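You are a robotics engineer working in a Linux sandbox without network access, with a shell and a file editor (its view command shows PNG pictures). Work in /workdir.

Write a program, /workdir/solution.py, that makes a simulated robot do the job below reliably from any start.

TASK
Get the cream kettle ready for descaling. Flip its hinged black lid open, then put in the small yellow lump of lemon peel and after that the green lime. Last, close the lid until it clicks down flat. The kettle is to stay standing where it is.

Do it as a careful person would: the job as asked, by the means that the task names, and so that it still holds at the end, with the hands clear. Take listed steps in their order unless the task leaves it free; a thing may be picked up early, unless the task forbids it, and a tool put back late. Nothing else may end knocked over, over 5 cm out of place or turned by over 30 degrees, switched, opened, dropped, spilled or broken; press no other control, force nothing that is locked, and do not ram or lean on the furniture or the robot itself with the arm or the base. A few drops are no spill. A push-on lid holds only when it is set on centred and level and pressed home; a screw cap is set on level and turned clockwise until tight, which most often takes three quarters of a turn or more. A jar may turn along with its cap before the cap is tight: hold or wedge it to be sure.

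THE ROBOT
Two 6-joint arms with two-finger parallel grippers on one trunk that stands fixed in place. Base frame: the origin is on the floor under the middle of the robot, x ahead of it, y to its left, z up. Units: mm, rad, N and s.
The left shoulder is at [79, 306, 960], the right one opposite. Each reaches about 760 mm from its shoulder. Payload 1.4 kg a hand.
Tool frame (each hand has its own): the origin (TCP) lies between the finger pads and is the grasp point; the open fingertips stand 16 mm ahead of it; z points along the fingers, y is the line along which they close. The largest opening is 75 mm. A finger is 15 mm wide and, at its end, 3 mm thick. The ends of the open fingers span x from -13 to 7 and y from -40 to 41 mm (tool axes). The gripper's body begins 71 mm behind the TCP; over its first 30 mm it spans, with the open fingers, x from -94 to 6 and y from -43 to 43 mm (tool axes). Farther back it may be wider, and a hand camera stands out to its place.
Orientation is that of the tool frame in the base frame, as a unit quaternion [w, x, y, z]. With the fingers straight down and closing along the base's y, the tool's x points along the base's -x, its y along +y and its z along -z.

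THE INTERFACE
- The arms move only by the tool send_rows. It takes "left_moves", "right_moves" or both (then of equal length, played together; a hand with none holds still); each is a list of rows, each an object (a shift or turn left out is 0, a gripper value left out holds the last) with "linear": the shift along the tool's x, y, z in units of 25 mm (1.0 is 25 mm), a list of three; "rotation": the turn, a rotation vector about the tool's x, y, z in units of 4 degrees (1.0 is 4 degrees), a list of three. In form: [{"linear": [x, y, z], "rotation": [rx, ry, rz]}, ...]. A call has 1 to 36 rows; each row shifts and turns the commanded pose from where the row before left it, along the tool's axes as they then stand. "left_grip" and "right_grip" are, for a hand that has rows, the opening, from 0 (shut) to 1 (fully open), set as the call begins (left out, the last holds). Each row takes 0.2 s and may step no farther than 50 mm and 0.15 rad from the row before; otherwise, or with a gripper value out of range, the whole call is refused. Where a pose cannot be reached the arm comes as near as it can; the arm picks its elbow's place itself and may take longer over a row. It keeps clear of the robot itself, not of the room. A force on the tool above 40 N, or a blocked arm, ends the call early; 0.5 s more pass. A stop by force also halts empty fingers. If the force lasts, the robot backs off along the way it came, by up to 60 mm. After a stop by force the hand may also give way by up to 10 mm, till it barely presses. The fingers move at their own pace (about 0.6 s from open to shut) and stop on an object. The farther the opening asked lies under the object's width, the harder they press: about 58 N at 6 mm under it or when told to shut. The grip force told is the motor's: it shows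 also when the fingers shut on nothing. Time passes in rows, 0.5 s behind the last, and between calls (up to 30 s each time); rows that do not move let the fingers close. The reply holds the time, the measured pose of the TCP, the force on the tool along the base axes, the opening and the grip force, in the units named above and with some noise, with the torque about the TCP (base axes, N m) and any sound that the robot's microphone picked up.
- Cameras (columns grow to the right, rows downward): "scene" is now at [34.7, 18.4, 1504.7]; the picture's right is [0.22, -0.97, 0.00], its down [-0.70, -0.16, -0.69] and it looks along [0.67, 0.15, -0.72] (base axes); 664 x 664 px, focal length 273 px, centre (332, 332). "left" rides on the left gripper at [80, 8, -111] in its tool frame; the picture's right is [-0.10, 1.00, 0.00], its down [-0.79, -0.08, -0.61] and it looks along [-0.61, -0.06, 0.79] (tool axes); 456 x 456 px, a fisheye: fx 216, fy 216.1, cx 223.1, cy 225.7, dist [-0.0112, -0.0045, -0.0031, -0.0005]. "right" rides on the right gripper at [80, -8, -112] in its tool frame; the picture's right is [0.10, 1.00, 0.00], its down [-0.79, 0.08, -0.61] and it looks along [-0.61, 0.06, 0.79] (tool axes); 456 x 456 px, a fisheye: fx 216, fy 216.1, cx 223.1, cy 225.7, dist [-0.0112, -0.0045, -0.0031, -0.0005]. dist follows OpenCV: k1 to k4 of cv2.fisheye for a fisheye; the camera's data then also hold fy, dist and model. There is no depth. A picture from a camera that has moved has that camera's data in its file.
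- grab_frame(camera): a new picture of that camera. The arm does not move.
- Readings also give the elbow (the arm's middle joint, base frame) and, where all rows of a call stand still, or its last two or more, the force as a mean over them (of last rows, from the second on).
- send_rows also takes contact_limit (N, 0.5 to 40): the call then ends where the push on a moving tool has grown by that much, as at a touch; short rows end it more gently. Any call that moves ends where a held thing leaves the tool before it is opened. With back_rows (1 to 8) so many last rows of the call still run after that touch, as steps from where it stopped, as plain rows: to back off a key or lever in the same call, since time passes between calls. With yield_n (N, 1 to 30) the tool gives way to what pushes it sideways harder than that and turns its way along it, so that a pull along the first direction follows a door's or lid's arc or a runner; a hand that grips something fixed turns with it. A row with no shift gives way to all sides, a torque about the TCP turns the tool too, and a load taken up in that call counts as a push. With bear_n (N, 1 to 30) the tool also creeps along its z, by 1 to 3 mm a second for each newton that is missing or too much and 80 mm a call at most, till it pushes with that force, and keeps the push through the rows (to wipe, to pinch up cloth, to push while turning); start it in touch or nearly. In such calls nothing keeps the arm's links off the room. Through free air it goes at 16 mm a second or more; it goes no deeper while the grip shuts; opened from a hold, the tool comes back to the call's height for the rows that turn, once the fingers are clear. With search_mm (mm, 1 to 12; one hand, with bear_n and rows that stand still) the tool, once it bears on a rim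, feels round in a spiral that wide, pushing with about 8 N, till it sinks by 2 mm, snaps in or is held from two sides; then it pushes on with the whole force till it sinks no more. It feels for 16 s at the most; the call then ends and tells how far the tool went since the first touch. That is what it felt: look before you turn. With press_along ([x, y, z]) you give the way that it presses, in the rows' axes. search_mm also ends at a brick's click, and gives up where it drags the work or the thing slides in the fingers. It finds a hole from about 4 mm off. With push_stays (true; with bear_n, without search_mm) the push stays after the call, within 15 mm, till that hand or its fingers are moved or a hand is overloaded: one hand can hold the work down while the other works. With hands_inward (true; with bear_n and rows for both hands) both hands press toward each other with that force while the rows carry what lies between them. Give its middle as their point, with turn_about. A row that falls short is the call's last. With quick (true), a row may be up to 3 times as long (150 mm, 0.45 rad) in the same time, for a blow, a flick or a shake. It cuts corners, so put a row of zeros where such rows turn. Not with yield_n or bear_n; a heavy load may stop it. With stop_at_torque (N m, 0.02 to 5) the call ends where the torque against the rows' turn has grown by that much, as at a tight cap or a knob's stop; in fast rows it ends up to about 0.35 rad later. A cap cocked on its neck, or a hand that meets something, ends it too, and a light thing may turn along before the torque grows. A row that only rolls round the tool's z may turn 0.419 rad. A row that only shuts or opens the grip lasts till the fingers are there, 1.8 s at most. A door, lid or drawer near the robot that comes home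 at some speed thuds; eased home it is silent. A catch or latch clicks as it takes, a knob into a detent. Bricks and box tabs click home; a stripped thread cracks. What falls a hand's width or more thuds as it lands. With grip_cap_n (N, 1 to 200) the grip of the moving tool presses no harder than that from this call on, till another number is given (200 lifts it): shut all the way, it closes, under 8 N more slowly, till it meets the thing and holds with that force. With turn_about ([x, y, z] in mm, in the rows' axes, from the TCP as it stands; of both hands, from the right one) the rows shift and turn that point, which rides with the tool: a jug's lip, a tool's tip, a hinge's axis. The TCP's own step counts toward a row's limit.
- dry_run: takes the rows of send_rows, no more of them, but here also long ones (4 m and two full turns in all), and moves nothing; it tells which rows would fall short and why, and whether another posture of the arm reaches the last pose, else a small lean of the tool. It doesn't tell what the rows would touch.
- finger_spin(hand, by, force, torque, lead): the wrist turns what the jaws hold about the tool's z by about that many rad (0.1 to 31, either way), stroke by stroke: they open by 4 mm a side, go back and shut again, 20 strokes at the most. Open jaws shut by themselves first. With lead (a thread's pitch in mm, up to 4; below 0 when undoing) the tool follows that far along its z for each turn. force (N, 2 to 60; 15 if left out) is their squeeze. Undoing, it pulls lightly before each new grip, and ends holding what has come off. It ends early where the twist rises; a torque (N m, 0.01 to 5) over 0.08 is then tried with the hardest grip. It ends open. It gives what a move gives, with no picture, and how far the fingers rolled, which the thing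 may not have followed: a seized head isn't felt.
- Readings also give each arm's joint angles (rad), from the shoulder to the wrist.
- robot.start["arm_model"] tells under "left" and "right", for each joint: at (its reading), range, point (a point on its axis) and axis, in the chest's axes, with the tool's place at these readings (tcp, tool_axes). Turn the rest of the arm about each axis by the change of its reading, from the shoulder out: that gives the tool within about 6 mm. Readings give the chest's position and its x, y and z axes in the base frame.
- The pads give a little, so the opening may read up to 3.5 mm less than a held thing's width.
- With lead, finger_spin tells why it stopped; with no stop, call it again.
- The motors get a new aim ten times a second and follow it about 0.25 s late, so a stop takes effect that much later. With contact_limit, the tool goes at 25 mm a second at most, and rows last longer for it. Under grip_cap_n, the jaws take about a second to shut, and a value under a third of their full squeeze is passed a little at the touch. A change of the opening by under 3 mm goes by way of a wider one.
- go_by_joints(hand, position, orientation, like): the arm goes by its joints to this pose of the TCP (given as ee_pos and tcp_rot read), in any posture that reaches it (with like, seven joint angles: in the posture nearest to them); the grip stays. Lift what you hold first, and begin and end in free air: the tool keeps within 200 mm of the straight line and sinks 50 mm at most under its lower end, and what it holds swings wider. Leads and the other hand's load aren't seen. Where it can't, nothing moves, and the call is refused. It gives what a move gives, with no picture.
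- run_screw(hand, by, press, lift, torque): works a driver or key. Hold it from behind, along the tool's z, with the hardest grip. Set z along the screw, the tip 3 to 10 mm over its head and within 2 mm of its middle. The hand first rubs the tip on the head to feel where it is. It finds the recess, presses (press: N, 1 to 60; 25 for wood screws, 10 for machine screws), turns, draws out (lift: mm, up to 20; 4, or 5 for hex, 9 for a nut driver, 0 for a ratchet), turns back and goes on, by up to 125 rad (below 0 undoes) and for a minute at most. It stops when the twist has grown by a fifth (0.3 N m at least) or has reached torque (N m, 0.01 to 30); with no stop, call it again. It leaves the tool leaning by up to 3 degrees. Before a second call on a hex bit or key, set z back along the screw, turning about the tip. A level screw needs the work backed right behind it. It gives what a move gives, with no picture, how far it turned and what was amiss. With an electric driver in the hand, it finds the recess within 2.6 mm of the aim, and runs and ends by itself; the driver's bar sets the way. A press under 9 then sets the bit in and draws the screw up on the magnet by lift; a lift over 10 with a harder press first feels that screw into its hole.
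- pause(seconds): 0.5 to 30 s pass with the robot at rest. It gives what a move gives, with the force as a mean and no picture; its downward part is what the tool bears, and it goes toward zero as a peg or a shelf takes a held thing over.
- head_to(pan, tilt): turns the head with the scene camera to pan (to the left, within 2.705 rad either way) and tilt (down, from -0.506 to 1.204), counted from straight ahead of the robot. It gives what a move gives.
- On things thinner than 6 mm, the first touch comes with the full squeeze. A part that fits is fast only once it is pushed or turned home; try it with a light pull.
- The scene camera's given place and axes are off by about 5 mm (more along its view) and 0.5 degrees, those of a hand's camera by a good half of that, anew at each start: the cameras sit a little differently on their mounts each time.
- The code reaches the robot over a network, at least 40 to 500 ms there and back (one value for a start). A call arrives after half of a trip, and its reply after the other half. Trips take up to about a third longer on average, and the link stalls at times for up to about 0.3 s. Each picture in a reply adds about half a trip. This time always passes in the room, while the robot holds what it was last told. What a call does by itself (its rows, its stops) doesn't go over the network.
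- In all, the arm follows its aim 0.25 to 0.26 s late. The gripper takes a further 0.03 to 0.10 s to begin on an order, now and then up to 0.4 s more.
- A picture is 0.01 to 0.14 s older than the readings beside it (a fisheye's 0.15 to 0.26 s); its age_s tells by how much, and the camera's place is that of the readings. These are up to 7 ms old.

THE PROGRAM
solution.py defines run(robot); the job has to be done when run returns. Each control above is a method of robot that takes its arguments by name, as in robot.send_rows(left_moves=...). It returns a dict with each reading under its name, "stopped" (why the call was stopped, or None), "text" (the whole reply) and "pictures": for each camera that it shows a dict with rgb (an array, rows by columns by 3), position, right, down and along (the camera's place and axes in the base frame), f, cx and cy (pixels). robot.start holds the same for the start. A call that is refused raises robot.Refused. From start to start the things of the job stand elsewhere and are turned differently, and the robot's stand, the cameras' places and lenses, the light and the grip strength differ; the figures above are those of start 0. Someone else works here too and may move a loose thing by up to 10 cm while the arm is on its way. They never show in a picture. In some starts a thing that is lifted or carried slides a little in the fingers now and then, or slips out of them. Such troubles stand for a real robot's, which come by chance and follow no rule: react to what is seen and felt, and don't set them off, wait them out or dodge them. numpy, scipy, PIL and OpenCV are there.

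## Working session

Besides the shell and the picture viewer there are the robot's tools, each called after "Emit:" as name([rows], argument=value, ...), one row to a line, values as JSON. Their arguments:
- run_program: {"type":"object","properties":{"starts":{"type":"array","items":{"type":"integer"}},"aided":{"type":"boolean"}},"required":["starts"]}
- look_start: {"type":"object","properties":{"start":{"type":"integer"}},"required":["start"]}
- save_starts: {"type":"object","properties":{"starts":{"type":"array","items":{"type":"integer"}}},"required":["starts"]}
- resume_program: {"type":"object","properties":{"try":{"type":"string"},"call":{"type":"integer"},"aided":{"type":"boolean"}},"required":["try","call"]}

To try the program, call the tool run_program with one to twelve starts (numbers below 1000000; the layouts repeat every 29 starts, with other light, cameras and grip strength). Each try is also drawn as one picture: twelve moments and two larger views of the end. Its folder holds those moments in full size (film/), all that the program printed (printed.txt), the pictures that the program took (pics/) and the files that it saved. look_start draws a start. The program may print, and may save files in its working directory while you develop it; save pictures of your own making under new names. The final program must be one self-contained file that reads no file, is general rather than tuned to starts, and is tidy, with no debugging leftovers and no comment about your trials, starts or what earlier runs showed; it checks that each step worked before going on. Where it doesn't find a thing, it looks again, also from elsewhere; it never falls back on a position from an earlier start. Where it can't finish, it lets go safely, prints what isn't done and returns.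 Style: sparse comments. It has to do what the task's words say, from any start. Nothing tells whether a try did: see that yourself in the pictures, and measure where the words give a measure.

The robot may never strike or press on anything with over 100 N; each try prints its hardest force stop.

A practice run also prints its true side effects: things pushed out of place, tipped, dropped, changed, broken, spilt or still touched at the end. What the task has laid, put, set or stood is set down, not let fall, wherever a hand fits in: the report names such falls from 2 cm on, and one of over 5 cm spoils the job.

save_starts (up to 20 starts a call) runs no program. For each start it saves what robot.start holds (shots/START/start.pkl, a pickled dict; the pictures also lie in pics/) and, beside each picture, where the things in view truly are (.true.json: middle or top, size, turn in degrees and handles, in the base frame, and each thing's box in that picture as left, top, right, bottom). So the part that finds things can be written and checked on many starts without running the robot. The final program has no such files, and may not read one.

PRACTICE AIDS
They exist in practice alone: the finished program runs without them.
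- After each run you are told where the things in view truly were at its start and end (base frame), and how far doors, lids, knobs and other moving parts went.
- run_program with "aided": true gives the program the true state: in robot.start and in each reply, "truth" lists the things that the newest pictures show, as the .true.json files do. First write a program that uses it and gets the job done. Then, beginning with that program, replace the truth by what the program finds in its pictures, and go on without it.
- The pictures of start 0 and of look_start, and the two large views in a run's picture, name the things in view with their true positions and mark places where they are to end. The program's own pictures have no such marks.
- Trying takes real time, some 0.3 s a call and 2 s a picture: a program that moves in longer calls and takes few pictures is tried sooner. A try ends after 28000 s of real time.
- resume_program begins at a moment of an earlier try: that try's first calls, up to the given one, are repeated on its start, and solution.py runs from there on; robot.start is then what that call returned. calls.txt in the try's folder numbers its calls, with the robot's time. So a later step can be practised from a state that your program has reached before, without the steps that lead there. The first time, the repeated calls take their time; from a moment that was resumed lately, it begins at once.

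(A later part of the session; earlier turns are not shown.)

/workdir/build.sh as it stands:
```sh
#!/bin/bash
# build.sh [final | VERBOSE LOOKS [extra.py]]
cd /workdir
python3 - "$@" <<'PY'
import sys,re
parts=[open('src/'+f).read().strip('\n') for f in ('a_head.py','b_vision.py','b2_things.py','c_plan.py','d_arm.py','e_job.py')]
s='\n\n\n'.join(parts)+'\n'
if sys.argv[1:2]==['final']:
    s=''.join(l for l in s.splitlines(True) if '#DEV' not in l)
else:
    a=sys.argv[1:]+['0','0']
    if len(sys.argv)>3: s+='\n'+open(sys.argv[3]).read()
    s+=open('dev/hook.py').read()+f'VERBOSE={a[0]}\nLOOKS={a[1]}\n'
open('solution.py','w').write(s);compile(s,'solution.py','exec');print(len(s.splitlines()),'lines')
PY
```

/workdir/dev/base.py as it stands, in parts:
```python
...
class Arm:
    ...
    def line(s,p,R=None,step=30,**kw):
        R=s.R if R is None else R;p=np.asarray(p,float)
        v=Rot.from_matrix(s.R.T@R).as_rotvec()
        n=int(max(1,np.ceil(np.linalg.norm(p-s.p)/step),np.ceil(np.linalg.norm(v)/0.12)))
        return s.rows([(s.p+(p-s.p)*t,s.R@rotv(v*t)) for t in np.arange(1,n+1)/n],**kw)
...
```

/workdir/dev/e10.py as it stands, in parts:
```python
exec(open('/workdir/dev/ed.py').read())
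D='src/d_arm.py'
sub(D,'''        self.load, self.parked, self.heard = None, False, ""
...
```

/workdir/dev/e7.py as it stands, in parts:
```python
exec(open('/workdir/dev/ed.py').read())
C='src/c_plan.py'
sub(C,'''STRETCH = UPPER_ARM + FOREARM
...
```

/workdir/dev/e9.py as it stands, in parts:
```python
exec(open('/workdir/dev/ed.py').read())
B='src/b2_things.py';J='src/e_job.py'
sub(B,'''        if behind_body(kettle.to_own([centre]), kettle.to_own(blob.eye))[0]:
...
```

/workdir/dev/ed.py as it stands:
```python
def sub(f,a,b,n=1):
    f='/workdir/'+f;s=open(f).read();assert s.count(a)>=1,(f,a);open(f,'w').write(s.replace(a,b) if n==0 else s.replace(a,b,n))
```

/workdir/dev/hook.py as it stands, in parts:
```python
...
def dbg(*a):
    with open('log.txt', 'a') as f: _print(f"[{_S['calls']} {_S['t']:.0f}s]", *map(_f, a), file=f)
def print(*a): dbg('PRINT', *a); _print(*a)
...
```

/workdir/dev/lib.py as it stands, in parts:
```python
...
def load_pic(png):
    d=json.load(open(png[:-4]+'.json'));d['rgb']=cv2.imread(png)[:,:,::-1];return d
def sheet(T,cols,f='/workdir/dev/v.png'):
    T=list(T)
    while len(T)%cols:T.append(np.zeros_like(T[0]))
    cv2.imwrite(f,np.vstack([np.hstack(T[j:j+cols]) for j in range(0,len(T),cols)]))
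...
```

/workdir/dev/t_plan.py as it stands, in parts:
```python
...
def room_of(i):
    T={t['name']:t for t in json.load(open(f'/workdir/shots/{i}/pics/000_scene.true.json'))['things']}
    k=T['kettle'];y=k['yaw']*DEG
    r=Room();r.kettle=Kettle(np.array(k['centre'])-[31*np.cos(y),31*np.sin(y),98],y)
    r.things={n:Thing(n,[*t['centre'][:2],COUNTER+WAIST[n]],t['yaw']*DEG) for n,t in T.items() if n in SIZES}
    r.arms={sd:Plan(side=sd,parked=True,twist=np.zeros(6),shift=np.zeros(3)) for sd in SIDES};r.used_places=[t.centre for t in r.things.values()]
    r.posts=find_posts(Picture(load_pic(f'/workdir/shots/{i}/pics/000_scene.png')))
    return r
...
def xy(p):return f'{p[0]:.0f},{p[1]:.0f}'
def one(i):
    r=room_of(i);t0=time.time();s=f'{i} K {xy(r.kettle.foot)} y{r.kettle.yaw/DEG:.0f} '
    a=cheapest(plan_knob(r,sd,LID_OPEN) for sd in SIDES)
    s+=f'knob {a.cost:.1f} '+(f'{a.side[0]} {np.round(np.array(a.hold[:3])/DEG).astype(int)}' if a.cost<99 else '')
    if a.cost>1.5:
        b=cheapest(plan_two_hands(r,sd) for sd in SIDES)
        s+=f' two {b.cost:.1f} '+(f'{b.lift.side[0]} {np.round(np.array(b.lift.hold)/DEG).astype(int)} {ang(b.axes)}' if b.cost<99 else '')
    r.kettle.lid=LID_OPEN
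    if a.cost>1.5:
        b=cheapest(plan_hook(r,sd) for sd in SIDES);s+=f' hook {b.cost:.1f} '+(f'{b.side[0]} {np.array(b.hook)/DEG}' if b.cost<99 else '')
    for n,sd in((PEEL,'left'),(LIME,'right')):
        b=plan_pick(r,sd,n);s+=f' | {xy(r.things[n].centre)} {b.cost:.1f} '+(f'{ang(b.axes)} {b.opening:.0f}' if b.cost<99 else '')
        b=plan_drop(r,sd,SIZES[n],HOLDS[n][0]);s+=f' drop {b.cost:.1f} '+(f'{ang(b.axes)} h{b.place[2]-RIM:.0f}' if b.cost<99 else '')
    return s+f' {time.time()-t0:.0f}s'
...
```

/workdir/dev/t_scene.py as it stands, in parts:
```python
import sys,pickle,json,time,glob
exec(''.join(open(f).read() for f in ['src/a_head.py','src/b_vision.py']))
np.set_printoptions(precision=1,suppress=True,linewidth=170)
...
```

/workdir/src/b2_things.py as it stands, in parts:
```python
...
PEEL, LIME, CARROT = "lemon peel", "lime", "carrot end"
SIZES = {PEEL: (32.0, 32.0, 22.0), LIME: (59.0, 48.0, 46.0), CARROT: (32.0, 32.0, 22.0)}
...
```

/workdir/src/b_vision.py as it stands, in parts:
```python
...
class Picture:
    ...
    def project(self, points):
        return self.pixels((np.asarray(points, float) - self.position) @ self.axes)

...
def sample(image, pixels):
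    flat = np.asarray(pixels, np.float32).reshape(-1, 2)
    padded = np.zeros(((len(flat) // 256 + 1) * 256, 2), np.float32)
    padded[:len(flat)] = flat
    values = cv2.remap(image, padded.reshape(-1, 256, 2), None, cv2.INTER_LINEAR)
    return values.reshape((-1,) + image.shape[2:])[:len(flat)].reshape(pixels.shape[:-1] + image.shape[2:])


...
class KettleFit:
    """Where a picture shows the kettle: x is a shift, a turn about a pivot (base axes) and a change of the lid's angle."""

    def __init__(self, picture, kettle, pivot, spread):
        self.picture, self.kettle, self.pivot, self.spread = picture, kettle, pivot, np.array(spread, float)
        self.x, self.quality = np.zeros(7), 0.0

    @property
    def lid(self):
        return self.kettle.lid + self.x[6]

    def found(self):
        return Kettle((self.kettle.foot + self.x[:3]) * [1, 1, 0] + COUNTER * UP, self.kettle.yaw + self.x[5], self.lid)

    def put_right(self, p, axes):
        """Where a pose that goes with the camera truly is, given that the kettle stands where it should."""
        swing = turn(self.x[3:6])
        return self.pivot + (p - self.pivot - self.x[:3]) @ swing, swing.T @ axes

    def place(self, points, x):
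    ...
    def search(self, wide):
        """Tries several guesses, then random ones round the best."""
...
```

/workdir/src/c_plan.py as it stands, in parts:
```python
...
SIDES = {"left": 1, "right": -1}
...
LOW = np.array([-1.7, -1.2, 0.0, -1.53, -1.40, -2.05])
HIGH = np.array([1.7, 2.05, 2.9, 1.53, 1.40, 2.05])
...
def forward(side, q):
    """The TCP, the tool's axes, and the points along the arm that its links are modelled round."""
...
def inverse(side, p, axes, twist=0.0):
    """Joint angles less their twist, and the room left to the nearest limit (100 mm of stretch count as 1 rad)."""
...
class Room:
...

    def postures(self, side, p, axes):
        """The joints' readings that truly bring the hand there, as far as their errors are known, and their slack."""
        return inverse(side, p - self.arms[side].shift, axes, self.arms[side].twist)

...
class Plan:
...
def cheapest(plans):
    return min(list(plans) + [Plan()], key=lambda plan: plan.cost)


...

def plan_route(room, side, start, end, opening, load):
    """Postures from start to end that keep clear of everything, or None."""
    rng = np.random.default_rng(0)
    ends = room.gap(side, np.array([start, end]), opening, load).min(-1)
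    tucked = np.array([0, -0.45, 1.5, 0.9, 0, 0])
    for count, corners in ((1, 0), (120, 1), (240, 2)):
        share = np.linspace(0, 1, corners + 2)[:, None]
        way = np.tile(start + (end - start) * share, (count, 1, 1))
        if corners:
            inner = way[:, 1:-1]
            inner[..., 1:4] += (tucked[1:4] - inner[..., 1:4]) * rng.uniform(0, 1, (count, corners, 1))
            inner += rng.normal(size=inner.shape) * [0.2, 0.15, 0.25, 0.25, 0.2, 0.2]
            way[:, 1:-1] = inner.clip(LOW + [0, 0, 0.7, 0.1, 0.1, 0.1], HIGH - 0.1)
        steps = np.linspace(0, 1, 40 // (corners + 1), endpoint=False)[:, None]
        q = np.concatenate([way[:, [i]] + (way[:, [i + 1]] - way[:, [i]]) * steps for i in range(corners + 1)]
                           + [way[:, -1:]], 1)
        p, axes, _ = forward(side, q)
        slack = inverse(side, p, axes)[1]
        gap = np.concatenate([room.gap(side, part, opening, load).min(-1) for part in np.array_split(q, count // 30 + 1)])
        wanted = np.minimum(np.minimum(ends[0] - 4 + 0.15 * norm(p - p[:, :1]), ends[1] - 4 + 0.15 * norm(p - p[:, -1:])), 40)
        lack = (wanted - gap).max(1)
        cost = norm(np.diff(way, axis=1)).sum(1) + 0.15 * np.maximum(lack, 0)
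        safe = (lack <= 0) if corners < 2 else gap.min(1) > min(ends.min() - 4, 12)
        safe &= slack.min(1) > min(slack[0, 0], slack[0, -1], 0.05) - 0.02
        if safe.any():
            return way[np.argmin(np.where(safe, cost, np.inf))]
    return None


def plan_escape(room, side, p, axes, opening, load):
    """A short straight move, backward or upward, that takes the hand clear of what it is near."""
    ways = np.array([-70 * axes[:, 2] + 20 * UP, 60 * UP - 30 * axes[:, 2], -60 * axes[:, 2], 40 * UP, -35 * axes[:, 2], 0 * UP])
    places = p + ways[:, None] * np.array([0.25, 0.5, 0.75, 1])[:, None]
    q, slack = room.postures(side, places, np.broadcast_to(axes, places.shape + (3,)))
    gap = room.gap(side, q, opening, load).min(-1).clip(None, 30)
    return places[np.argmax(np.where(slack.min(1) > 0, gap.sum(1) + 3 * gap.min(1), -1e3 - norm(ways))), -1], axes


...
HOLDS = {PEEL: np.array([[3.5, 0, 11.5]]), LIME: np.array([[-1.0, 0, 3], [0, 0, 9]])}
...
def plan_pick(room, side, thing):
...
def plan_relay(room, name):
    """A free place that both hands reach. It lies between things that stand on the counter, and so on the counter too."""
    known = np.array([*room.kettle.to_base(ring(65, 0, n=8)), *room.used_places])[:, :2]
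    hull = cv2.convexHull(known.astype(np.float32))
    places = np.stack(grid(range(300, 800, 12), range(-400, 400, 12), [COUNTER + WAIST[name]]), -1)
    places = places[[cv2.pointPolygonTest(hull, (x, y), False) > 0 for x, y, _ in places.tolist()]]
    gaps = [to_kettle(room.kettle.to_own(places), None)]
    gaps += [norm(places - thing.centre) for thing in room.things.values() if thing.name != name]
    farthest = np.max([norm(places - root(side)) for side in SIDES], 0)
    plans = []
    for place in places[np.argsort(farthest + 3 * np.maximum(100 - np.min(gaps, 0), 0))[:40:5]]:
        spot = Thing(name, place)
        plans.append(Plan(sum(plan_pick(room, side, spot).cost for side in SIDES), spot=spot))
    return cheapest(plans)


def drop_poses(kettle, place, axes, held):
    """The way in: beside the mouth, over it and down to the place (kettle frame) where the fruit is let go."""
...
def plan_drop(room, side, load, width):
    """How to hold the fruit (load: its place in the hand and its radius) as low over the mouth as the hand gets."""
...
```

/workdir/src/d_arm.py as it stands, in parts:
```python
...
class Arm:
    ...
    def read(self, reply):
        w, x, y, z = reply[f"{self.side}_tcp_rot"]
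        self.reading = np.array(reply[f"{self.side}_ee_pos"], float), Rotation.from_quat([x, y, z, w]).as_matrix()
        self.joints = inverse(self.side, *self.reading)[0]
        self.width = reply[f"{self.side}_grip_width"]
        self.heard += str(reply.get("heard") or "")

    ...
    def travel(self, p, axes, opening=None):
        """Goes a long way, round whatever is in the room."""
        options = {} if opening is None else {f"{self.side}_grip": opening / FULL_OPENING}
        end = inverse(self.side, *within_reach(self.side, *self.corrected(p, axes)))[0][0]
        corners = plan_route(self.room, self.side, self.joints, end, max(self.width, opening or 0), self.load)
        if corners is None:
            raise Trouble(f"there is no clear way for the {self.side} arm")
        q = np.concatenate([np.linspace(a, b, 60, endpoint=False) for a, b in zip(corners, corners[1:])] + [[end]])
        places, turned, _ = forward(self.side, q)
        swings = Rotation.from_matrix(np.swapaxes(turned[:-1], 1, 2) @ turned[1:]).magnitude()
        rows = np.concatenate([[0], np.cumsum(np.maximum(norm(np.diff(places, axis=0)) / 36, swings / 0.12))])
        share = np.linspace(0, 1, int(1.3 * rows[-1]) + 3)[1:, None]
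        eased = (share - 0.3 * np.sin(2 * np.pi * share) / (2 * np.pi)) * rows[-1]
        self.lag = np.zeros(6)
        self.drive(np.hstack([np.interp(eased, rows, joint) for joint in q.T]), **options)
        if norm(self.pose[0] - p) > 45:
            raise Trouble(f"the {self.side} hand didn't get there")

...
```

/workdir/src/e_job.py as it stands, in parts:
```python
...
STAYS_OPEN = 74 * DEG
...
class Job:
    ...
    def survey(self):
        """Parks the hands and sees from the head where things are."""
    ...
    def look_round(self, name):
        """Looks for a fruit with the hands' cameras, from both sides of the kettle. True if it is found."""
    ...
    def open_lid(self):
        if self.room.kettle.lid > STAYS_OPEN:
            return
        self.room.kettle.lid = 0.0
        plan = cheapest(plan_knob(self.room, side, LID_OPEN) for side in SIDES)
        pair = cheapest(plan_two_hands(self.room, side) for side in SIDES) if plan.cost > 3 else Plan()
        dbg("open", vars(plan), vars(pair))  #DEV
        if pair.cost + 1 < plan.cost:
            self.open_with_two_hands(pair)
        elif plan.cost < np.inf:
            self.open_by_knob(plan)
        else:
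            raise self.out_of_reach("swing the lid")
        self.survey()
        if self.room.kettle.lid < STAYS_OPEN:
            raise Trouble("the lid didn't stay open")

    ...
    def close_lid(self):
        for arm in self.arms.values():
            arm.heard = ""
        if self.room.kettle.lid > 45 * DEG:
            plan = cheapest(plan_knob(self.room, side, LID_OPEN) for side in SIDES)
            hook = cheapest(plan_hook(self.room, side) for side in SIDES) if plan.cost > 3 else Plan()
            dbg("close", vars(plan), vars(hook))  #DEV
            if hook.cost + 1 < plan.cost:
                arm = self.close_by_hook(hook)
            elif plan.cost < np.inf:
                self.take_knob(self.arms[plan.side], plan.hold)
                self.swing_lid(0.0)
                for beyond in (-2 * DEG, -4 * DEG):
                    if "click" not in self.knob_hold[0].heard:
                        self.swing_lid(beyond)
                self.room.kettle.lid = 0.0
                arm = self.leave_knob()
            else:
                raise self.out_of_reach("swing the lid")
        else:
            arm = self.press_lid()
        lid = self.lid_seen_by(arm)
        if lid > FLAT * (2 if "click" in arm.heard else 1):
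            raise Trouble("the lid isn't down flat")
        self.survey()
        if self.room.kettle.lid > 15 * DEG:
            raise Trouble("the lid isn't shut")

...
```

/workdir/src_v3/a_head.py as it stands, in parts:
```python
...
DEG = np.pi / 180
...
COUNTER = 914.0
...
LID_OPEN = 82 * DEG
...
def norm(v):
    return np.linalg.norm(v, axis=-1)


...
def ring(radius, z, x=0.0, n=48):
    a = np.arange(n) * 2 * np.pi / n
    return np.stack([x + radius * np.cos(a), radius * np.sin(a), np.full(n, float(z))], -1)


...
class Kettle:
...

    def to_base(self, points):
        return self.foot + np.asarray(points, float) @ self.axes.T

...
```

View /workdir/runs/031_start117/film.png

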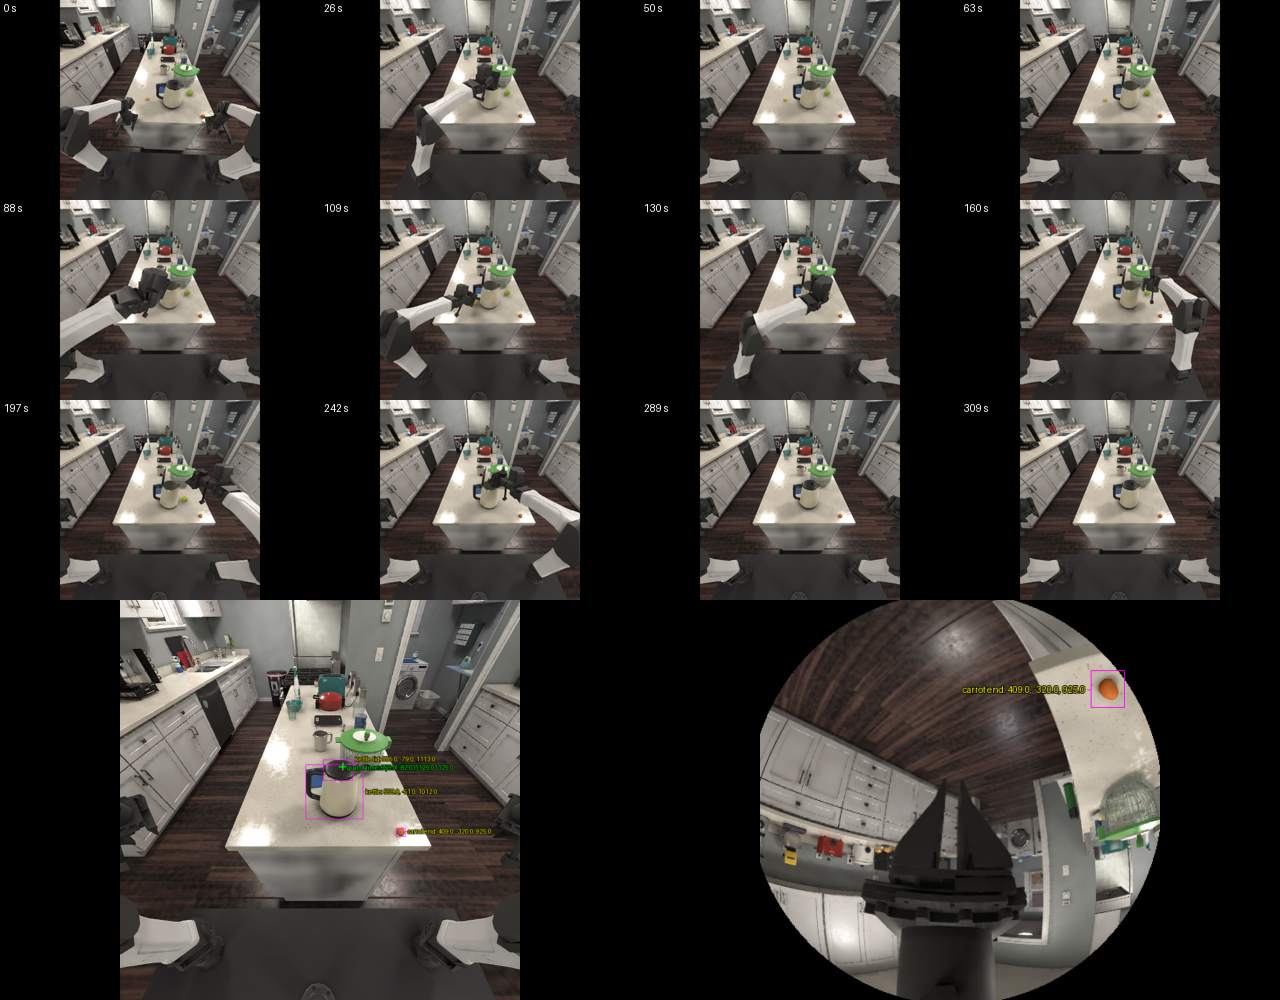

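```bash
cd /workdir; cat dev/lib.py | head -30; cat > dev/t_edge.py <<'E'
exec(open('/workdir/dev/t_plan.py').read().split("def one(i)")[0])
ims=[]
for i in (1,3,15,27):
    P=Picture(load_pic(f'/workdir/shots/{i}/pics/000_scene.png'))
    X,Y=np.meshgrid(np.arange(900,100,-2.),np.arange(600,-600,-2.),indexing='ij')
    im=sample(P.rgb,P.project(np.stack([X,Y,0*X+COUNTER],-1))).astype(np.uint8)[...,::-1].copy()
    for x in range(200,900,100): cv2.line(im,(0,(900-x)//2),(600,(900-x)//2),(0,0,255),1);cv2.putText(im,str(x),(0,(900-x)//2),0,.4,(0,255,255))
    for y in range(-500,600,100): cv2.line(im,((600-y)//2,0),((600-y)//2,400),(0,0,255),1);cv2.putText(im,str(y),((600-y)//2,395),0,.4,(0,255,255))
    T={t['name']:t for t in json.load(open(f'/workdir/shots/{i}/pics/000_scene.true.json'))['things']}
    print(i,[(n,t['centre']) for n,t in T.items() if 'drawer' in n]);ims.append(im)
cv2.imwrite('/workdir/dev/v.png',np.vstack([np.hstack(ims[:2]),np.hstack(ims[2:])]))
E
OMP_NUM_THREADS=1 python3 dev/t_edge.py
```

```text
import sys,pickle,json,time,glob,os
exec(''.join(open('/workdir/src/'+f).read() for f in ['a_head.py','b_vision.py','b2_things.py','c_plan.py']))
np.set_printoptions(precision=1,suppress=True,linewidth=170)
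def load_pic(png):
    d=json.load(open(png[:-4]+'.json'));d['rgb']=cv2.imread(png)[:,:,::-1];return d
def sheet(T,cols,f='/workdir/dev/v.png'):
    T=list(T)
    while len(T)%cols:T.append(np.zeros_like(T[0]))
    cv2.imwrite(f,np.vstack([np.hstack(T[j:j+cols]) for j in range(0,len(T),cols)]))
def wrap(a): return (a+np.pi)%(2*np.pi)-np.pi
def draw(fit,size=900,half=None,top=False,tag=''):
    points,part,pixels,normals,miss,w=fit.debug
    sel=pixels[part<=NECK] if top else pixels
    c=(sel.min(0)+sel.max(0))/2;half=half or (sel.max(0)-sel.min(0)).max()/2+12;k=size/2/half
    s=-1 if fit.picture.dist is not None else 1
    M=np.array([[s*k,0,size/2-s*k*c[0]],[0,s*k,size/2-s*k*c[1]]],float)
    im=cv2.warpAffine((255*(fit.picture.rgb[:,:,::-1]/255)**0.7).astype(np.uint8),M,(size,size),flags=cv2.INTER_CUBIC)
    for p,m,ww in zip(pixels,miss,w):
        cv2.circle(im,tuple(np.round(M@[p[0],p[1],1]).astype(int)),2,(0,255,0) if abs(m)<1.3 and ww>.3 else (0,0,255),-1)
    cv2.putText(im,tag+f' q{fit.quality:.2f}',(5,20),0,0.7,(0,255,255),2)
    return im
def fit_of(rec):
    pic=Picture(rec['data']);pic.usable=np.unpackbits(rec['usable'])[:pic.usable.size].reshape(pic.usable.shape)
    return KettleFit(pic,Kettle(*rec['kettle']),rec['pivot'],rec['spread'],rec['x'])
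def use(name):
    exec(open('/workdir/dev/'+name+'.py').read().split("\nif __name__")[0],globals())
if 'LID_CLOUD' not in globals(): use('shape')
1 [('top snack drawer', [585.0, 115.0, 746.0])]
3 [('top snack drawer', [585.0, 115.0, 746.0])]
15 [('top snack drawer', [735.0, 65.0, 746.0])]
27 []
```

View /workdir/dev/v.png

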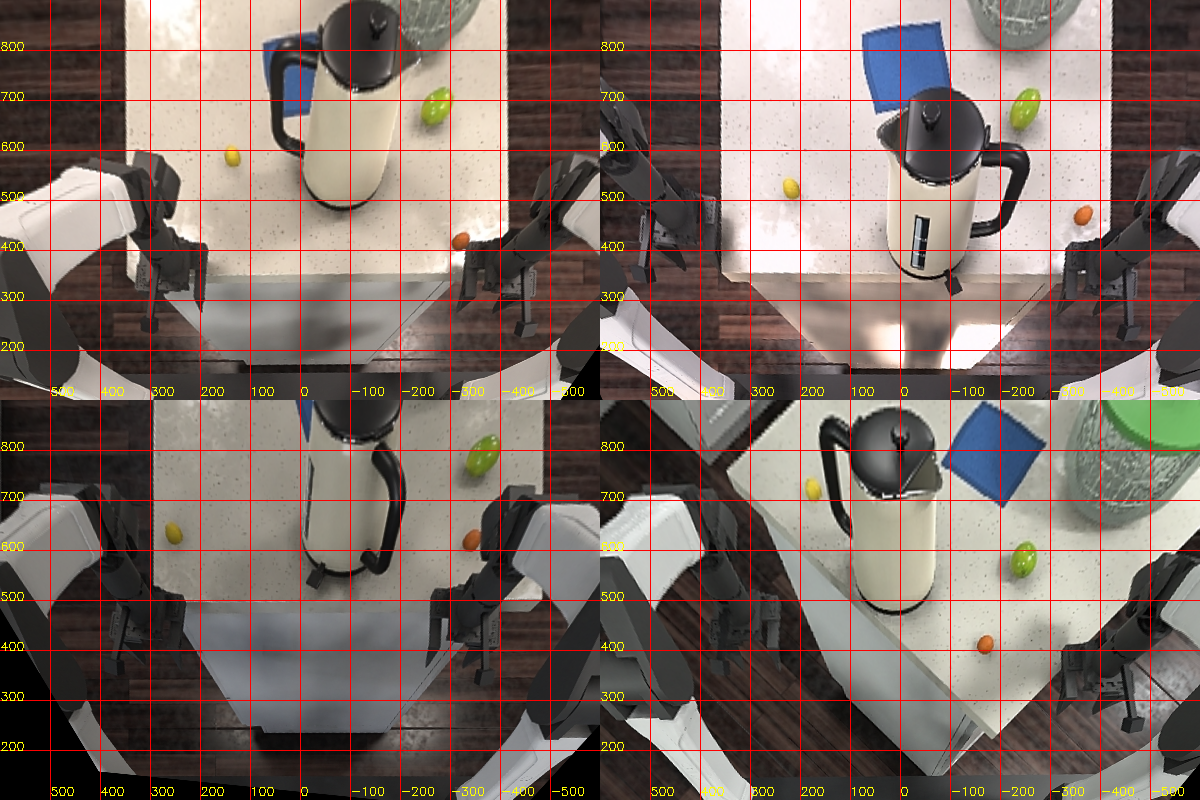

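```bash
cd /workdir; cat > dev/t_carry.py <<'E'
exec(open('/workdir/dev/t_plan.py').read().split("def one(i)")[0])
def one(i):
    r=room_of(i);r.kettle.lid=LID_OPEN
    T={t['name']:t for t in json.load(open(f'/workdir/shots/{i}/pics/000_scene.true.json'))['things']}
    if 'top snack drawer' not in T: return f'{i} no drawer',[]
    dx,dy,_=T['top snack drawer']['centre'];s=f'{i} K{r.kettle.foot[0]-dx+235:.0f}';out=[]
    for n in PEEL,LIME:
        load=np.append(HOLDS[n][0],SIZES[n][0]/2)
        c=[(plan_pick(r,sd,r.things[n]),plan_drop(r,sd,load,SIZES[n][1])) for sd in SIDES]
        a,b=min(c,key=lambda t:t[0].cost+t[1].cost)
        if a.cost+b.cost==np.inf: s+=' | none';continue
        r.things.pop(n);way,ax=drop_poses(r.kettle,b.place,b.axes,load[:3])
        st=inverse(a.side,a.hover,a.axes)[0];en=inverse(a.side,way[0],b.axes)[0]
        cs=plan_route(r,a.side,st,en,SIZES[n][1],load)
        if cs is None: s+=' | noroute';continue
        q=np.concatenate([np.linspace(u,v,int(40*norm(u-v))+2) for u,v in zip(cs,cs[1:])]);p=forward(a.side,q)[0]
        m=np.minimum.reduce([p[:,0]-dx+235,dy+235-p[:,1],p[:,1]-dy+545])
        s+=f' | {a.side[0]} corners {len(cs)-2} len {norm(np.diff(p,axis=0)).sum():.0f} start {m[0]:.0f} end {m[-1]:.0f} min {m.min():.0f} over {np.mean(m<20):.2f}';out.append([np.mean(m<20),m[-1]<20,norm(np.diff(p,axis=0)).sum()])
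    return s,out
if __name__=='__main__':
    R=Pool(2).map(one,list(map(int,sys.argv[1:])) or range(29));print('\n'.join(r[0] for r in R));print(np.mean([o for r in R for o in r[1]],0)*[100,100,1])
E
time OMP_NUM_THREADS=1 python3 dev/t_carry.py
```

```text
0 K190 | l corners 2 len 930 start 41 end 81 min -21 over 0.36 | r corners 1 len 281 start 69 end 122 min 69 over 0.00
1 K202 | l corners 1 len 394 start 185 end 89 min 45 over 0.00 | r corners 1 len 423 start 169 end 124 min 72 over 0.00
2 K190 | l corners 2 len 905 start 35 end 85 min -13 over 0.37 | r corners 1 len 254 start 145 end 130 min 130 over 0.00
3 K64 | l corners 1 len 297 start 130 end 15 min 15 over 0.03 | r corners 2 len 937 start 202 end -38 min -38 over 0.41
4 K148 | l corners 1 len 333 start 120 end 46 min 46 over 0.00 | r corners 1 len 371 start 220 end 54 min 54 over 0.00
5 K157 | l corners 1 len 382 start 225 end 62 min 62 over 0.00 | r corners 1 len 462 start 103 end 51 min 51 over 0.00
6 K99 | l corners 1 len 732 start 94 end -13 min -13 over 0.16 | r corners 1 len 435 start 178 end 36 min 36 over 0.00
7 K130 | l corners 0 len 294 start 94 end 94 min 94 over 0.00 | r corners 1 len 894 start 169 end 32 min -42 over 0.25
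8 K173 | l corners 0 len 289 start 63 end 137 min 63 over 0.00 | r corners 1 len 446 start 151 end 89 min 89 over 0.00
9 K147 | l corners 1 len 654 start 99 end 39 min 4 over 0.10 | r corners 1 len 315 start 161 end 123 min 123 over 0.00
10 K132 | l corners 1 len 551 start 121 end 42 min 42 over 0.00 | r corners 0 len 338 start 192 end 88 min 88 over 0.00
11 K173 | l corners 1 len 358 start 85 end 74 min 74 over 0.00 | r corners 0 len 266 start 158 end 142 min 142 over 0.00
12 K159 | l corners 1 len 238 start 75 end 86 min 75 over 0.00 | r corners 2 len 936 start 179 end 54 min 54 over 0.00
13 K199 | l corners 1 len 319 start 171 end 133 min 133 over 0.00 | l corners 1 len 727 start 57 end 156 min -81 over 0.39
14 K133 | l corners 1 len 217 start 42 end 68 min 42 over 0.00 | r corners 1 len 465 start 200 end 37 min 37 over 0.00
15 K122 | l corners 0 len 308 start 41 end 77 min 41 over 0.00 | r corners 1 len 670 start 134 end 25 min 25 over 0.00
16 K61 | l corners 1 len 322 start 68 end -37 min -37 over 0.38 | r corners 1 len 397 start 133 end -37 min -37 over 0.24
17 K207 | l corners 1 len 524 start 182 end 125 min 125 over 0.00 | r corners 1 len 286 start 117 end 151 min 89 over 0.00
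18 K152 | none | none
19 K159 | l corners 1 len 331 start 47 end 114 min 47 over 0.00 | r corners 0 len 279 start 214 end 152 min 152 over 0.00
20 K141 | l corners 1 len 515 start 42 end 31 min 31 over 0.00 | r corners 1 len 331 start 171 end 106 min 106 over 0.00
21 K91 | l corners 1 len 404 start 164 end 18 min 18 over 0.01 | r corners 1 len 529 start 197 end -13 min -13 over 0.11
22 K96 | l corners 1 len 243 start 50 end 16 min 16 over 0.06 | r corners 1 len 452 start 168 end -9 min -9 over 0.12
23 K72 | l corners 1 len 251 start 80 end 6 min 6 over 0.12 | r corners 1 len 1056 start 94 end -45 min -173 over 0.71
24 K118 | l corners 1 len 520 start 219 end 20 min 20 over 0.01 | r corners 1 len 418 start 76 end 19 min 0 over 0.19
25 K142 | l corners 1 len 946 start 226 end 35 min 0 over 0.08 | r corners 0 len 314 start 78 end 96 min 78 over 0.00
26 K94 | l corners 1 len 368 start 67 end 28 min 28 over 0.00 | r corners 1 len 636 start 217 end -2 min -2 over 0.07
27 no drawer
28 K114 | l corners 1 len 409 start 89 end -13 min -44 over 0.68 | r corners 1 len 374 start 60 end 40 min 40 over 0.00
[  9.   27.8 469. ]
real	1m41.909s
user	3m10.018s
sys	0m4.506s
```

```bash
cd /workdir; cat > /tmp/e4.py <<'E'
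exec(open('/workdir/dev/ed.py').read())
sub('src/c_plan.py','''    def postures(self, side, p, axes):''','''    def off_counter(self, points):
        """How far points lie outside the span of what was seen standing on the counter."""
        known, ways = np.array([*self.kettle.to_base(ring(65, 0, n=12)), *self.used_places]), ring(1, 0)
        return np.maximum((points @ ways.T - (known @ ways.T).max(0)).max(-1), 0)

    def postures(self, side, p, axes):''')
sub('src/c_plan.py','''    known = np.array([*room.kettle.to_base(ring(65, 0, n=8)), *room.used_places])[:, :2]
    hull = cv2.convexHull(known.astype(np.float32))
''','')
sub('src/c_plan.py','''    places = places[[cv2.pointPolygonTest(hull, (x, y), False) > 0 for x, y, _ in places.tolist()]]
''','''    places = places[room.off_counter(places) == 0]
''')
sub('src/c_plan.py','''    """A free place that both hands reach. It lies between things that stand on the counter, and so on the counter too."""''','''    """A free place on the counter that both hands reach."""''')
s=open('/workdir/src/c_plan.py').read()
a=s.index('def plan_route');b=s.index('def plan_escape')
s=s[:a]+'''def plan_route(room, side, start, end, opening, load):
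    """Postures from start to end that keep clear of everything, and keep a load over the counter if they can."""
    rng = np.random.default_rng(0)
    ends = room.gap(side, np.array([start, end]), opening, load).min(-1)
    tucked = np.array([0, -0.45, 1.5, 0.9, 0, 0])
    plan = Plan()
    for count, corners in ((1, 0), (180, 1), (360, 2)):
        way = np.tile(np.linspace(start, end, corners + 2), (count, 1, 1))
        if corners:
            inner = way[:, 1:-1]
            inner[..., 1:4] += (tucked[1:4] - inner[..., 1:4]) * rng.uniform(0, 1, (count, corners, 1)) ** 2
            inner += rng.normal(size=inner.shape) * [0.2, 0.15, 0.25, 0.25, 0.2, 0.2]
            way[:, 1:-1] = inner.clip(LOW + [0, 0, 0.7, 0.1, 0.1, 0.1], HIGH - 0.1)
        legs = [np.linspace(way[:, i], way[:, i + 1], 40 // (corners + 1), endpoint=False, axis=1) for i in range(corners + 1)]
        q = np.concatenate(legs + [way[:, -1:]], 1)
        p, axes, _ = forward(side, q)
        slack = inverse(side, p, axes)[1]
        gap = np.concatenate([room.gap(side, part, opening, load).min(-1) for part in np.array_split(q, count // 30 + 1)])
        wanted = np.minimum(np.minimum(ends[0] - 4 + 0.15 * norm(p - p[:, :1]), ends[1] - 4 + 0.15 * norm(p - p[:, -1:])), 40)
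        lack = (wanted - gap).max(1)
        safe = (lack <= 0) if corners < 2 else gap.min(1) > min(ends.min() - 4, 12)
        safe &= slack.min(1) > min(slack[0, 0], slack[0, -1], 0.05) - 0.02
        cost = norm(np.diff(way, axis=1)).sum(1) + 0.15 * np.maximum(lack, 0)
        if load is not None:
            cost += np.sum(room.off_counter(p[:, 1:]) * norm(np.diff(p, axis=1)), 1) / 12000
        best = np.argmin(np.where(safe, cost, np.inf))
        if safe[best]:
            plan = cheapest([plan, Plan(cost[best], corners=way[best])])
            if load is None:
                break
    return plan


'''+s[b:]
open('/workdir/src/c_plan.py','w').write(s)
sub('src/d_arm.py','''        corners = plan_route(self.room, self.side, self.joints, end, max(self.width, opening or 0), self.load)
        if corners is None:
''','''        plan = plan_route(self.room, self.side, self.joints, end, max(self.width, opening or 0), self.load)
        if plan.cost == np.inf:
''')
sub('src/d_arm.py','''for a, b in zip(corners, corners[1:])]''','''for a, b in zip(plan.corners, plan.corners[1:])]''')
sub('dev/t_carry.py','''cs=plan_route(r,a.side,st,en,SIZES[n][1],load)
        if cs is None: s+=' | noroute';continue''','''pl=plan_route(r,a.side,st,en,SIZES[n][1],load)
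        if pl.cost==np.inf: s+=' | noroute';continue
        cs=pl.corners''')
sub('dev/t_carry.py',''' over {np.mean(m<20):.2f}';''',''' over {np.mean(m<20):.2f} gap {r.gap(a.side,q,SIZES[n][1],load).min(-1)[[0,-1]]} {r.gap(a.side,q,SIZES[n][1],load).min(-1)[len(q)//5:-len(q)//5].min():.0f}';''')
E
python3 /tmp/e4.py; time OMP_NUM_THREADS=1 python3 dev/t_carry.py
```

```text
0 K190 | l corners 2 len 790 start 41 end 81 min 41 over 0.00 gap [24.8 58.4] 53 | r corners 1 len 267 start 69 end 122 min 69 over 0.00 gap [65.2 44.9] 41
1 K202 | l corners 2 len 722 start 185 end 89 min 89 over 0.00 gap [59.5 49.1] 62 | r corners 1 len 472 start 169 end 124 min 124 over 0.00 gap [56.1 44.9] 49
2 K190 | l corners 2 len 741 start 35 end 85 min 35 over 0.00 gap [31.2 59. ] 54 | r corners 1 len 268 start 145 end 130 min 126 over 0.00 gap [58.7 45. ] 47
3 K64 | l corners 1 len 335 start 130 end 15 min 15 over 0.03 gap [66.5 58.6] 59 | r corners 2 len 668 start 202 end -38 min -38 over 0.29 gap [36.8 28.2] 50
4 K148 | l corners 1 len 418 start 120 end 46 min 46 over 0.00 gap [56.7 58.6] 41 | r corners 1 len 398 start 220 end 54 min 54 over 0.00 gap [61.5 43.5] 52
5 K157 | l corners 1 len 462 start 225 end 62 min 62 over 0.00 gap [59.5 58.6] 52 | r corners 1 len 444 start 103 end 51 min 51 over 0.00 gap [65.2 38. ] 52
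6 K99 | l corners 2 len 740 start 94 end -13 min -13 over 0.11 gap [63.2 47.3] 49 | r corners 1 len 409 start 178 end 36 min 36 over 0.00 gap [55.6 36.6] 44
7 K130 | l corners 0 len 294 start 94 end 94 min 94 over 0.00 gap [53.6 57.6] 55 | r corners 1 len 837 start 169 end 32 min 32 over 0.00 gap [48.5 26.6] 65
8 K173 | l corners 1 len 253 start 63 end 137 min 63 over 0.00 gap [66.5 57.7] 41 | r corners 1 len 506 start 151 end 89 min 89 over 0.00 gap [55.6 29.1] 60
9 K147 | l corners 1 len 669 start 99 end 39 min 39 over 0.00 gap [66.5 48.1] 55 | r corners 1 len 297 start 161 end 123 min 123 over 0.00 gap [65.2 44.9] 60
10 K132 | l corners 1 len 452 start 121 end 42 min 42 over 0.00 gap [59.5 39.8] 64 | r corners 1 len 348 start 192 end 88 min 88 over 0.00 gap [51.2 41.9] 44
11 K173 | l corners 1 len 427 start 85 end 74 min 74 over 0.00 gap [63.2 42.6] 57 | r corners 0 len 266 start 158 end 142 min 142 over 0.00 gap [53.  53.1] 52
12 K159 | l corners 1 len 258 start 75 end 86 min 75 over 0.00 gap [59.5 58.6] 47 | r corners 2 len 689 start 179 end 54 min 54 over 0.00 gap [55.6 45.5] 45
13 K199 | l corners 1 len 372 start 171 end 133 min 133 over 0.00 gap [56.7 45.2] 62 | l corners 2 len 723 start 57 end 156 min 57 over 0.00 gap [58.7 40.2] 54
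14 K133 | l corners 1 len 201 start 42 end 68 min 42 over 0.00 gap [59.5 58.6] 42 | r corners 1 len 516 start 200 end 37 min 37 over 0.00 gap [68.5 18.7] 28
15 K122 | l corners 0 len 308 start 41 end 77 min 41 over 0.00 gap [59.5 66.6] 71 | r corners 1 len 651 start 134 end 25 min 25 over 0.00 gap [51.1 22.4] 40
16 K61 | l corners 1 len 335 start 68 end -37 min -37 over 0.26 gap [59.5 57.8] 41 | r corners 1 len 401 start 133 end -37 min -37 over 0.24 gap [37.1 45.1] 47
17 K207 | l corners 1 len 578 start 182 end 125 min 125 over 0.00 gap [63.2 39.7] 89 | r corners 1 len 283 start 117 end 151 min 103 over 0.00 gap [44.3 40.3] 55
18 K152 | none | none
19 K159 | l corners 1 len 347 start 47 end 114 min 47 over 0.00 gap [66.5 36.6] 58 | r corners 1 len 261 start 214 end 152 min 152 over 0.00 gap [61.5 44.7] 61
20 K141 | l corners 1 len 660 start 42 end 31 min 31 over 0.00 gap [66.5 41.6] 64 | r corners 1 len 328 start 171 end 106 min 106 over 0.00 gap [58.7 44.8] 57
21 K91 | l corners 1 len 477 start 164 end 18 min 18 over 0.01 gap [56.7 57.8] 53 | r corners 1 len 596 start 197 end -13 min -13 over 0.14 gap [58.7 22. ] 43
22 K96 | l corners 1 len 299 start 50 end 16 min 16 over 0.02 gap [59.5 58.3] 49 | r corners 1 len 482 start 168 end -9 min -9 over 0.11 gap [30.  38.5] 46
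23 K72 | l corners 1 len 275 start 80 end 6 min 6 over 0.07 gap [47.2 58.5] 42 | r corners 1 len 950 start 94 end -45 min -45 over 0.52 gap [51.1 45.5] 63
24 K118 | l corners 1 len 555 start 219 end 20 min 20 over 0.01 gap [53.6 58.5] 45 | r corners 1 len 424 start 76 end 19 min 19 over 0.05 gap [39.5 41.6] 50
25 K142 | l corners 2 len 621 start 226 end 35 min 35 over 0.00 gap [51.2 35.5] 33 | r corners 0 len 314 start 78 end 96 min 78 over 0.00 gap [55.1 46.2] 58
26 K94 | l corners 1 len 475 start 67 end 28 min 28 over 0.00 gap [56.7 58.5] 53 | r corners 1 len 571 start 217 end -2 min -2 over 0.08 gap [58.7 24. ] 35
27 no drawer
28 K114 | l corners 2 len 734 start 89 end -13 min -13 over 0.11 gap [63.2 53. ] 77 | r corners 1 len 400 start 60 end 40 min 40 over 0.00 gap [53.7 44.9] 55
[  3.8  27.8 473.4]
real	1m58.317s
user	3m36.395s
sys	0m6.881s
```

```bash
cd /workdir; python3 - <<'E'
import re,glob,numpy as np
for tag in ('survey','lid by','sight'):
    S=[]
    for f in glob.glob('/workdir/runs/0[23][019]*/log.txt'):
        if int(f[14:17])<29: continue
        for l in open(f):
            m=re.search(tag+r'.* q (\S+) .* lid (\S+) TRUE.* lid (\S+)',l)
            if m: S.append([float(x) for x in m.groups()])
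    S=np.array(S)
    for name,sel in (('shut',S[:,2]<5),('open',S[:,2]>70)):
        e=S[sel,1]-S[sel,2];print(tag,name,sel.sum(),'err',e.min().round(1),e.max().round(1),e.std().round(1),'q',S[sel,0].min(),np.percentile(S[sel,0],5).round(2))
E
```

```text
survey shut 50 err -1.9 4.1 1.1 q 0.75 0.81
survey open 76 err -1.6 2.1 0.9 q 0.8 0.81
lid by shut 25 err -1.2 1.0 0.4 q 0.62 0.67
lid by open 4 err -1.8 1.1 1.1 q 0.82 0.83
sight shut 46 err -1.1 0.0 0.3 q 0.61 0.71
sight open 145 err -1.5 2.1 0.7 q 0.63 0.69
```

```bash
cd /workdir; cat > /tmp/e5.py <<'E'
exec(open('/workdir/dev/ed.py').read())
sub('src/a_head.py','''    def to_base(self, points):''','''    @property
    def is_open(self):
        return self.lid > LID_OPEN / 2

    def to_base(self, points):''')
sub('src/e_job.py','''        if self.room.kettle.lid > STAYS_OPEN:
            return
''','''        if self.room.kettle.is_open:
            return
''')
sub('src/e_job.py','''        if self.room.kettle.lid < STAYS_OPEN:
            raise''','''        if not self.room.kettle.is_open:
            raise''')
sub('src/e_job.py','''        if self.room.kettle.lid > 45 * DEG:''','''        if self.room.kettle.is_open:''')
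E
python3 /tmp/e5.py
cat > dev/x_round.py <<'E'
# practice harness: the head camera "misses" each fruit once; and a search for a fruit that is in the kettle
_fetch, _close = Job.fetch, Job.close_lid
_D = dict(hid=set())
def fetch(self, name):
    if name not in _D['hid']:
        _D['hid'].add(name); was = self.room.things.pop(name)
        found = self.look_round(name)
        dbg('HARNESS look_round', name, found, found and self.room.things[name].centre, 'head', was.centre)
    return _fetch(self, name)
def close_lid(self):
    if 'x' not in _D['hid']:
        _D['hid'].add('x'); dbg('HARNESS inside', self.look_round(PEEL), self.room.things.keys()); self.survey()
    _close(self)
Job.fetch, Job.close_lid = fetch, close_lid
E
./build.sh 0 0 dev/x_round.py
```

```text
1797 lines
```

Emit:
run_program(starts=[145,148,134,143], aided=true)

```text
start 145: the program ran to its end; ended at 190 s after 97 calls; force stops 0; side effects: none; picture: runs/032_start145/film.png
truly, at the start (base frame, mm): kettle lid middle [539.0, 141.0, 1113.0], turned to -0.0 degrees (shut 0.0, open 82.0); lemon peel middle [687.0, 300.0, 925.0], turned -94.0 degrees; kettle middle [540.0, 169.0, 1012.0], turned 90.0 degrees; lime middle [455.0, -43.0, 937.0], turned 169.0 degrees; carrot end middle [460.0, -142.0, 925.0], turned 0.0 degrees; kettle switch middle [637.0, 193.0, 936.0], turned to -0.0 degrees (shut 0.0, open 14.0); top snack drawer middle [585.0, 115.0, 746.0], slid to 0.0 (shut 0.0, open 475.0)
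truly, at the end (base frame, mm): kettle lid middle [539.0, 142.0, 1113.0], turned to -0.0 degrees (shut 0.0, open 82.0); kettle middle [540.0, 170.0, 1012.0], turned 90.0 degrees; carrot end middle [460.0, -142.0, 925.0], turned 0.0 degrees
truly, parts that move: kettle lid turns from 0 (shut) to 82 (open) degrees: -0 at the start, -0 to 82 on the way, -0 at the end; kettle switch turns from 0 (shut) to 14 (open) degrees: -0 at the start, -0 to -0 on the way, 0 at the end; top snack drawer slides from 0 (shut) to 475 (open) mm: 0 at the start, 0 to 0 on the way, 0 at the end; top utensil drawer slides from 0 (shut) to 475 (open) mm: 0 at the start, 0 to 0 on the way, 0 at the end; salad spinner crank turns from 0 (shut) to 360 (open) degrees: 0 at the start, 0 to 0 on the way, 0 at the end; salad spinner lid turns from 0 (shut) to 100 (open) degrees: -0 at the start, -0 to -0 on the way, -0 at the end; spinner basket turns from 0 (shut) to 360 (open) degrees: 0 at the start, 0 to 0 on the way, 0 at the end
Done: the lemon peel and the lime are in the kettle, and its lid is shut.
cpu 17 calls 97 time 189.7

start 148: the program ran to its end; ended at 225 s after 103 calls; force stops 0; side effects: none; picture: runs/032_start148/film.png
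truly, at the start (base frame, mm): kettle lid middle [414.0, -61.0, 1113.0], turned to -0.0 degrees (shut 0.0, open 82.0); lemon peel middle [510.0, 208.0, 925.0], turned 170.0 degrees; kettle middle [412.0, -89.0, 1012.0], turned -94.0 degrees; lime middle [646.0, -239.0, 937.0], turned -38.0 degrees; carrot end middle [460.0, -362.0, 925.0], turned 0.0 degrees; kettle switch middle [314.0, -107.0, 936.0], turned to -0.0 degrees (shut 0.0, open 14.0); top snack drawer middle [585.0, 115.0, 746.0], slid to 0.0 (shut 0.0, open 475.0)
truly, at the end (base frame, mm): kettle lid middle [415.0, -63.0, 1113.0], turned to -0.0 degrees (shut 0.0, open 82.0); kettle middle [412.0, -91.0, 1012.0], turned -95.0 degrees; carrot end middle [460.0, -362.0, 925.0], turned 0.0 degrees; kettle switch middle [313.0, -106.0, 936.0], turned to 0.0 degrees (shut 0.0, open 14.0)
truly, parts that move: kettle lid turns from 0 (shut) to 82 (open) degrees: -0 at the start, -0 to 81.9 on the way, -0 at the end; kettle switch turns from 0 (shut) to 14 (open) degrees: -0 at the start, -0 to -0 on the way, 0 at the end; top snack drawer slides from 0 (shut) to 475 (open) mm: 0 at the start, 0 to 0 on the way, 0 at the end; spinner basket turns from 0 (shut) to 360 (open) degrees: 0 at the start, 0 to 0 on the way, 0 at the end; salad spinner crank turns from 0 (shut) to 360 (open) degrees: 0 at the start, 0 to 0 on the way, 0 at the end; salad spinner lid turns from 0 (shut) to 100 (open) degrees: -0 at the start, -0 to -0 on the way, -0 at the end
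Done: the lemon peel and the lime are in the kettle, and its lid is shut.
cpu 25 calls 103 time 224.6

start 134: the program ran to its end; ended at 42 s after 20 calls; force stops 0; side effects: none; picture: runs/032_start134/film.png
truly, at the start (base frame, mm): kettle lid middle [599.0, 167.0, 1113.0], turned to -0.0 degrees (shut 0.0, open 82.0); lemon peel middle [786.0, 255.0, 925.0], turned 80.0 degrees; kettle middle [575.0, 153.0, 1012.0], turned -150.0 degrees; lime middle [786.0, -132.0, 937.0], turned -48.0 degrees; kettle switch middle [506.0, 225.0, 936.0], turned to -0.0 degrees (shut 0.0, open 14.0); carrot end middle [560.0, -156.0, 925.0], turned 0.0 degrees; top snack drawer middle [685.0, 215.0, 746.0], slid to 0.0 (shut 0.0, open 475.0)
truly, at the end (base frame, mm): kettle lid middle [555.0, 142.0, 1170.0], turned to 82.0 degrees (shut 0.0, open 82.0); kettle middle [574.0, 153.0, 1012.0], turned -151.0 degrees; lime middle [786.0, -132.0, 937.0], turned -48.0 degrees; kettle switch middle [506.0, 226.0, 936.0], turned to 0.0 degrees (shut 0.0, open 14.0)
truly, parts that move: kettle lid turns from 0 (shut) to 82 (open) degrees: -0 at the start, -0 to 82 on the way, 82 at the end; kettle switch turns from 0 (shut) to 14 (open) degrees: -0 at the start, -0 to -0 on the way, 0 at the end; top snack drawer slides from 0 (shut) to 475 (open) mm: 0 at the start, 0 to 0 on the way, 0 at the end
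Traceback (most recent call last):
  File "solution.py", line 1792, in run
    try: _run(_Spy(robot))
         ~~~~^^^^^^^^^^^^^
  File "solution.py", line 1706, in run
    if not job.attempt(step):
           ~~~~~~~~~~~^^^^^^
  File "solution.py", line 1693, in attempt
    step()
    ~~~~^^
  File "solution.py", line 1703, in <lambda>
    "put in the lemon peel": lambda: job.put_in(PEEL), "put in the lime": lambda: job.put_in(LIME),
                                     ~~~~~~~~~~^^^^^^
  File "solution.py", line 1653, in put_in
    arm = self.fetch(name)
  File "solution.py", line 1717, in fetch
    _D['hid'].add(name); was = self.room.things.pop(name)
                               ~~~~~~~~~~~~~~~~~~~~^^^^^^
KeyError: 'lemon peel'

cpu 3 calls 20 time 42.0

start 143: the program ran to its end; ended at 191 s after 99 calls; force stops 0; side effects: none; picture: runs/032_start143/film.png
truly, at the start (base frame, mm): kettle lid middle [555.0, 14.0, 1113.0], turned to -0.0 degrees (shut 0.0, open 82.0); lemon peel middle [728.0, 173.0, 925.0], turned 120.0 degrees; kettle middle [571.0, 37.0, 1012.0], turned 55.0 degrees; lime middle [566.0, -240.0, 937.0], turned 174.0 degrees; carrot end middle [412.0, -168.0, 925.0], turned -45.0 degrees; kettle switch middle [664.0, 0.0, 936.0], turned to -0.0 degrees (shut 0.0, open 14.0); salad spinner middle [728.0, -432.0, 991.0], turned 135.0 degrees
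truly, at the end (base frame, mm): kettle lid middle [554.0, 15.0, 1113.0], turned to -0.0 degrees (shut 0.0, open 82.0); kettle middle [571.0, 37.0, 1012.0], turned 55.0 degrees; carrot end middle [412.0, -168.0, 925.0], turned -45.0 degrees; salad spinner crank middle [729.0, -418.0, 1085.0], turned to 0.0 degrees (shut 0.0, open 360.0); salad spinner middle [728.0, -432.0, 991.0], turned 135.0 degrees; salad spinner lid middle [737.0, -423.0, 1065.0], turned to -0.0 degrees (shut 0.0, open 100.0); spinner basket middle [735.0, -424.0, 976.0], turned to 0.0 degrees (shut 0.0, open 360.0)
truly, parts that move: kettle lid turns from 0 (shut) to 82 (open) degrees: -0 at the start, -0 to 82 on the way, -0 at the end; kettle switch turns from 0 (shut) to 14 (open) degrees: -0 at the start, -0 to -0 on the way, 0 at the end; spinner basket turns from 0 (shut) to 360 (open) degrees: 0 at the start, 0 to 0 on the way, 0 at the end; salad spinner crank turns from 0 (shut) to 360 (open) degrees: 0 at the start, 0 to 0 on the way, 0 at the end; salad spinner lid turns from 0 (shut) to 100 (open) degrees: -0 at the start, -0 to -0 on the way, -0 at the end; top snack drawer slides from 0 (shut) to 475 (open) mm: 0 at the start, 0 to 0 on the way, 0 at the end
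Done: the lemon peel and the lime are in the kettle, and its lid is shut.
cpu 16 calls 99 time 191.2
```

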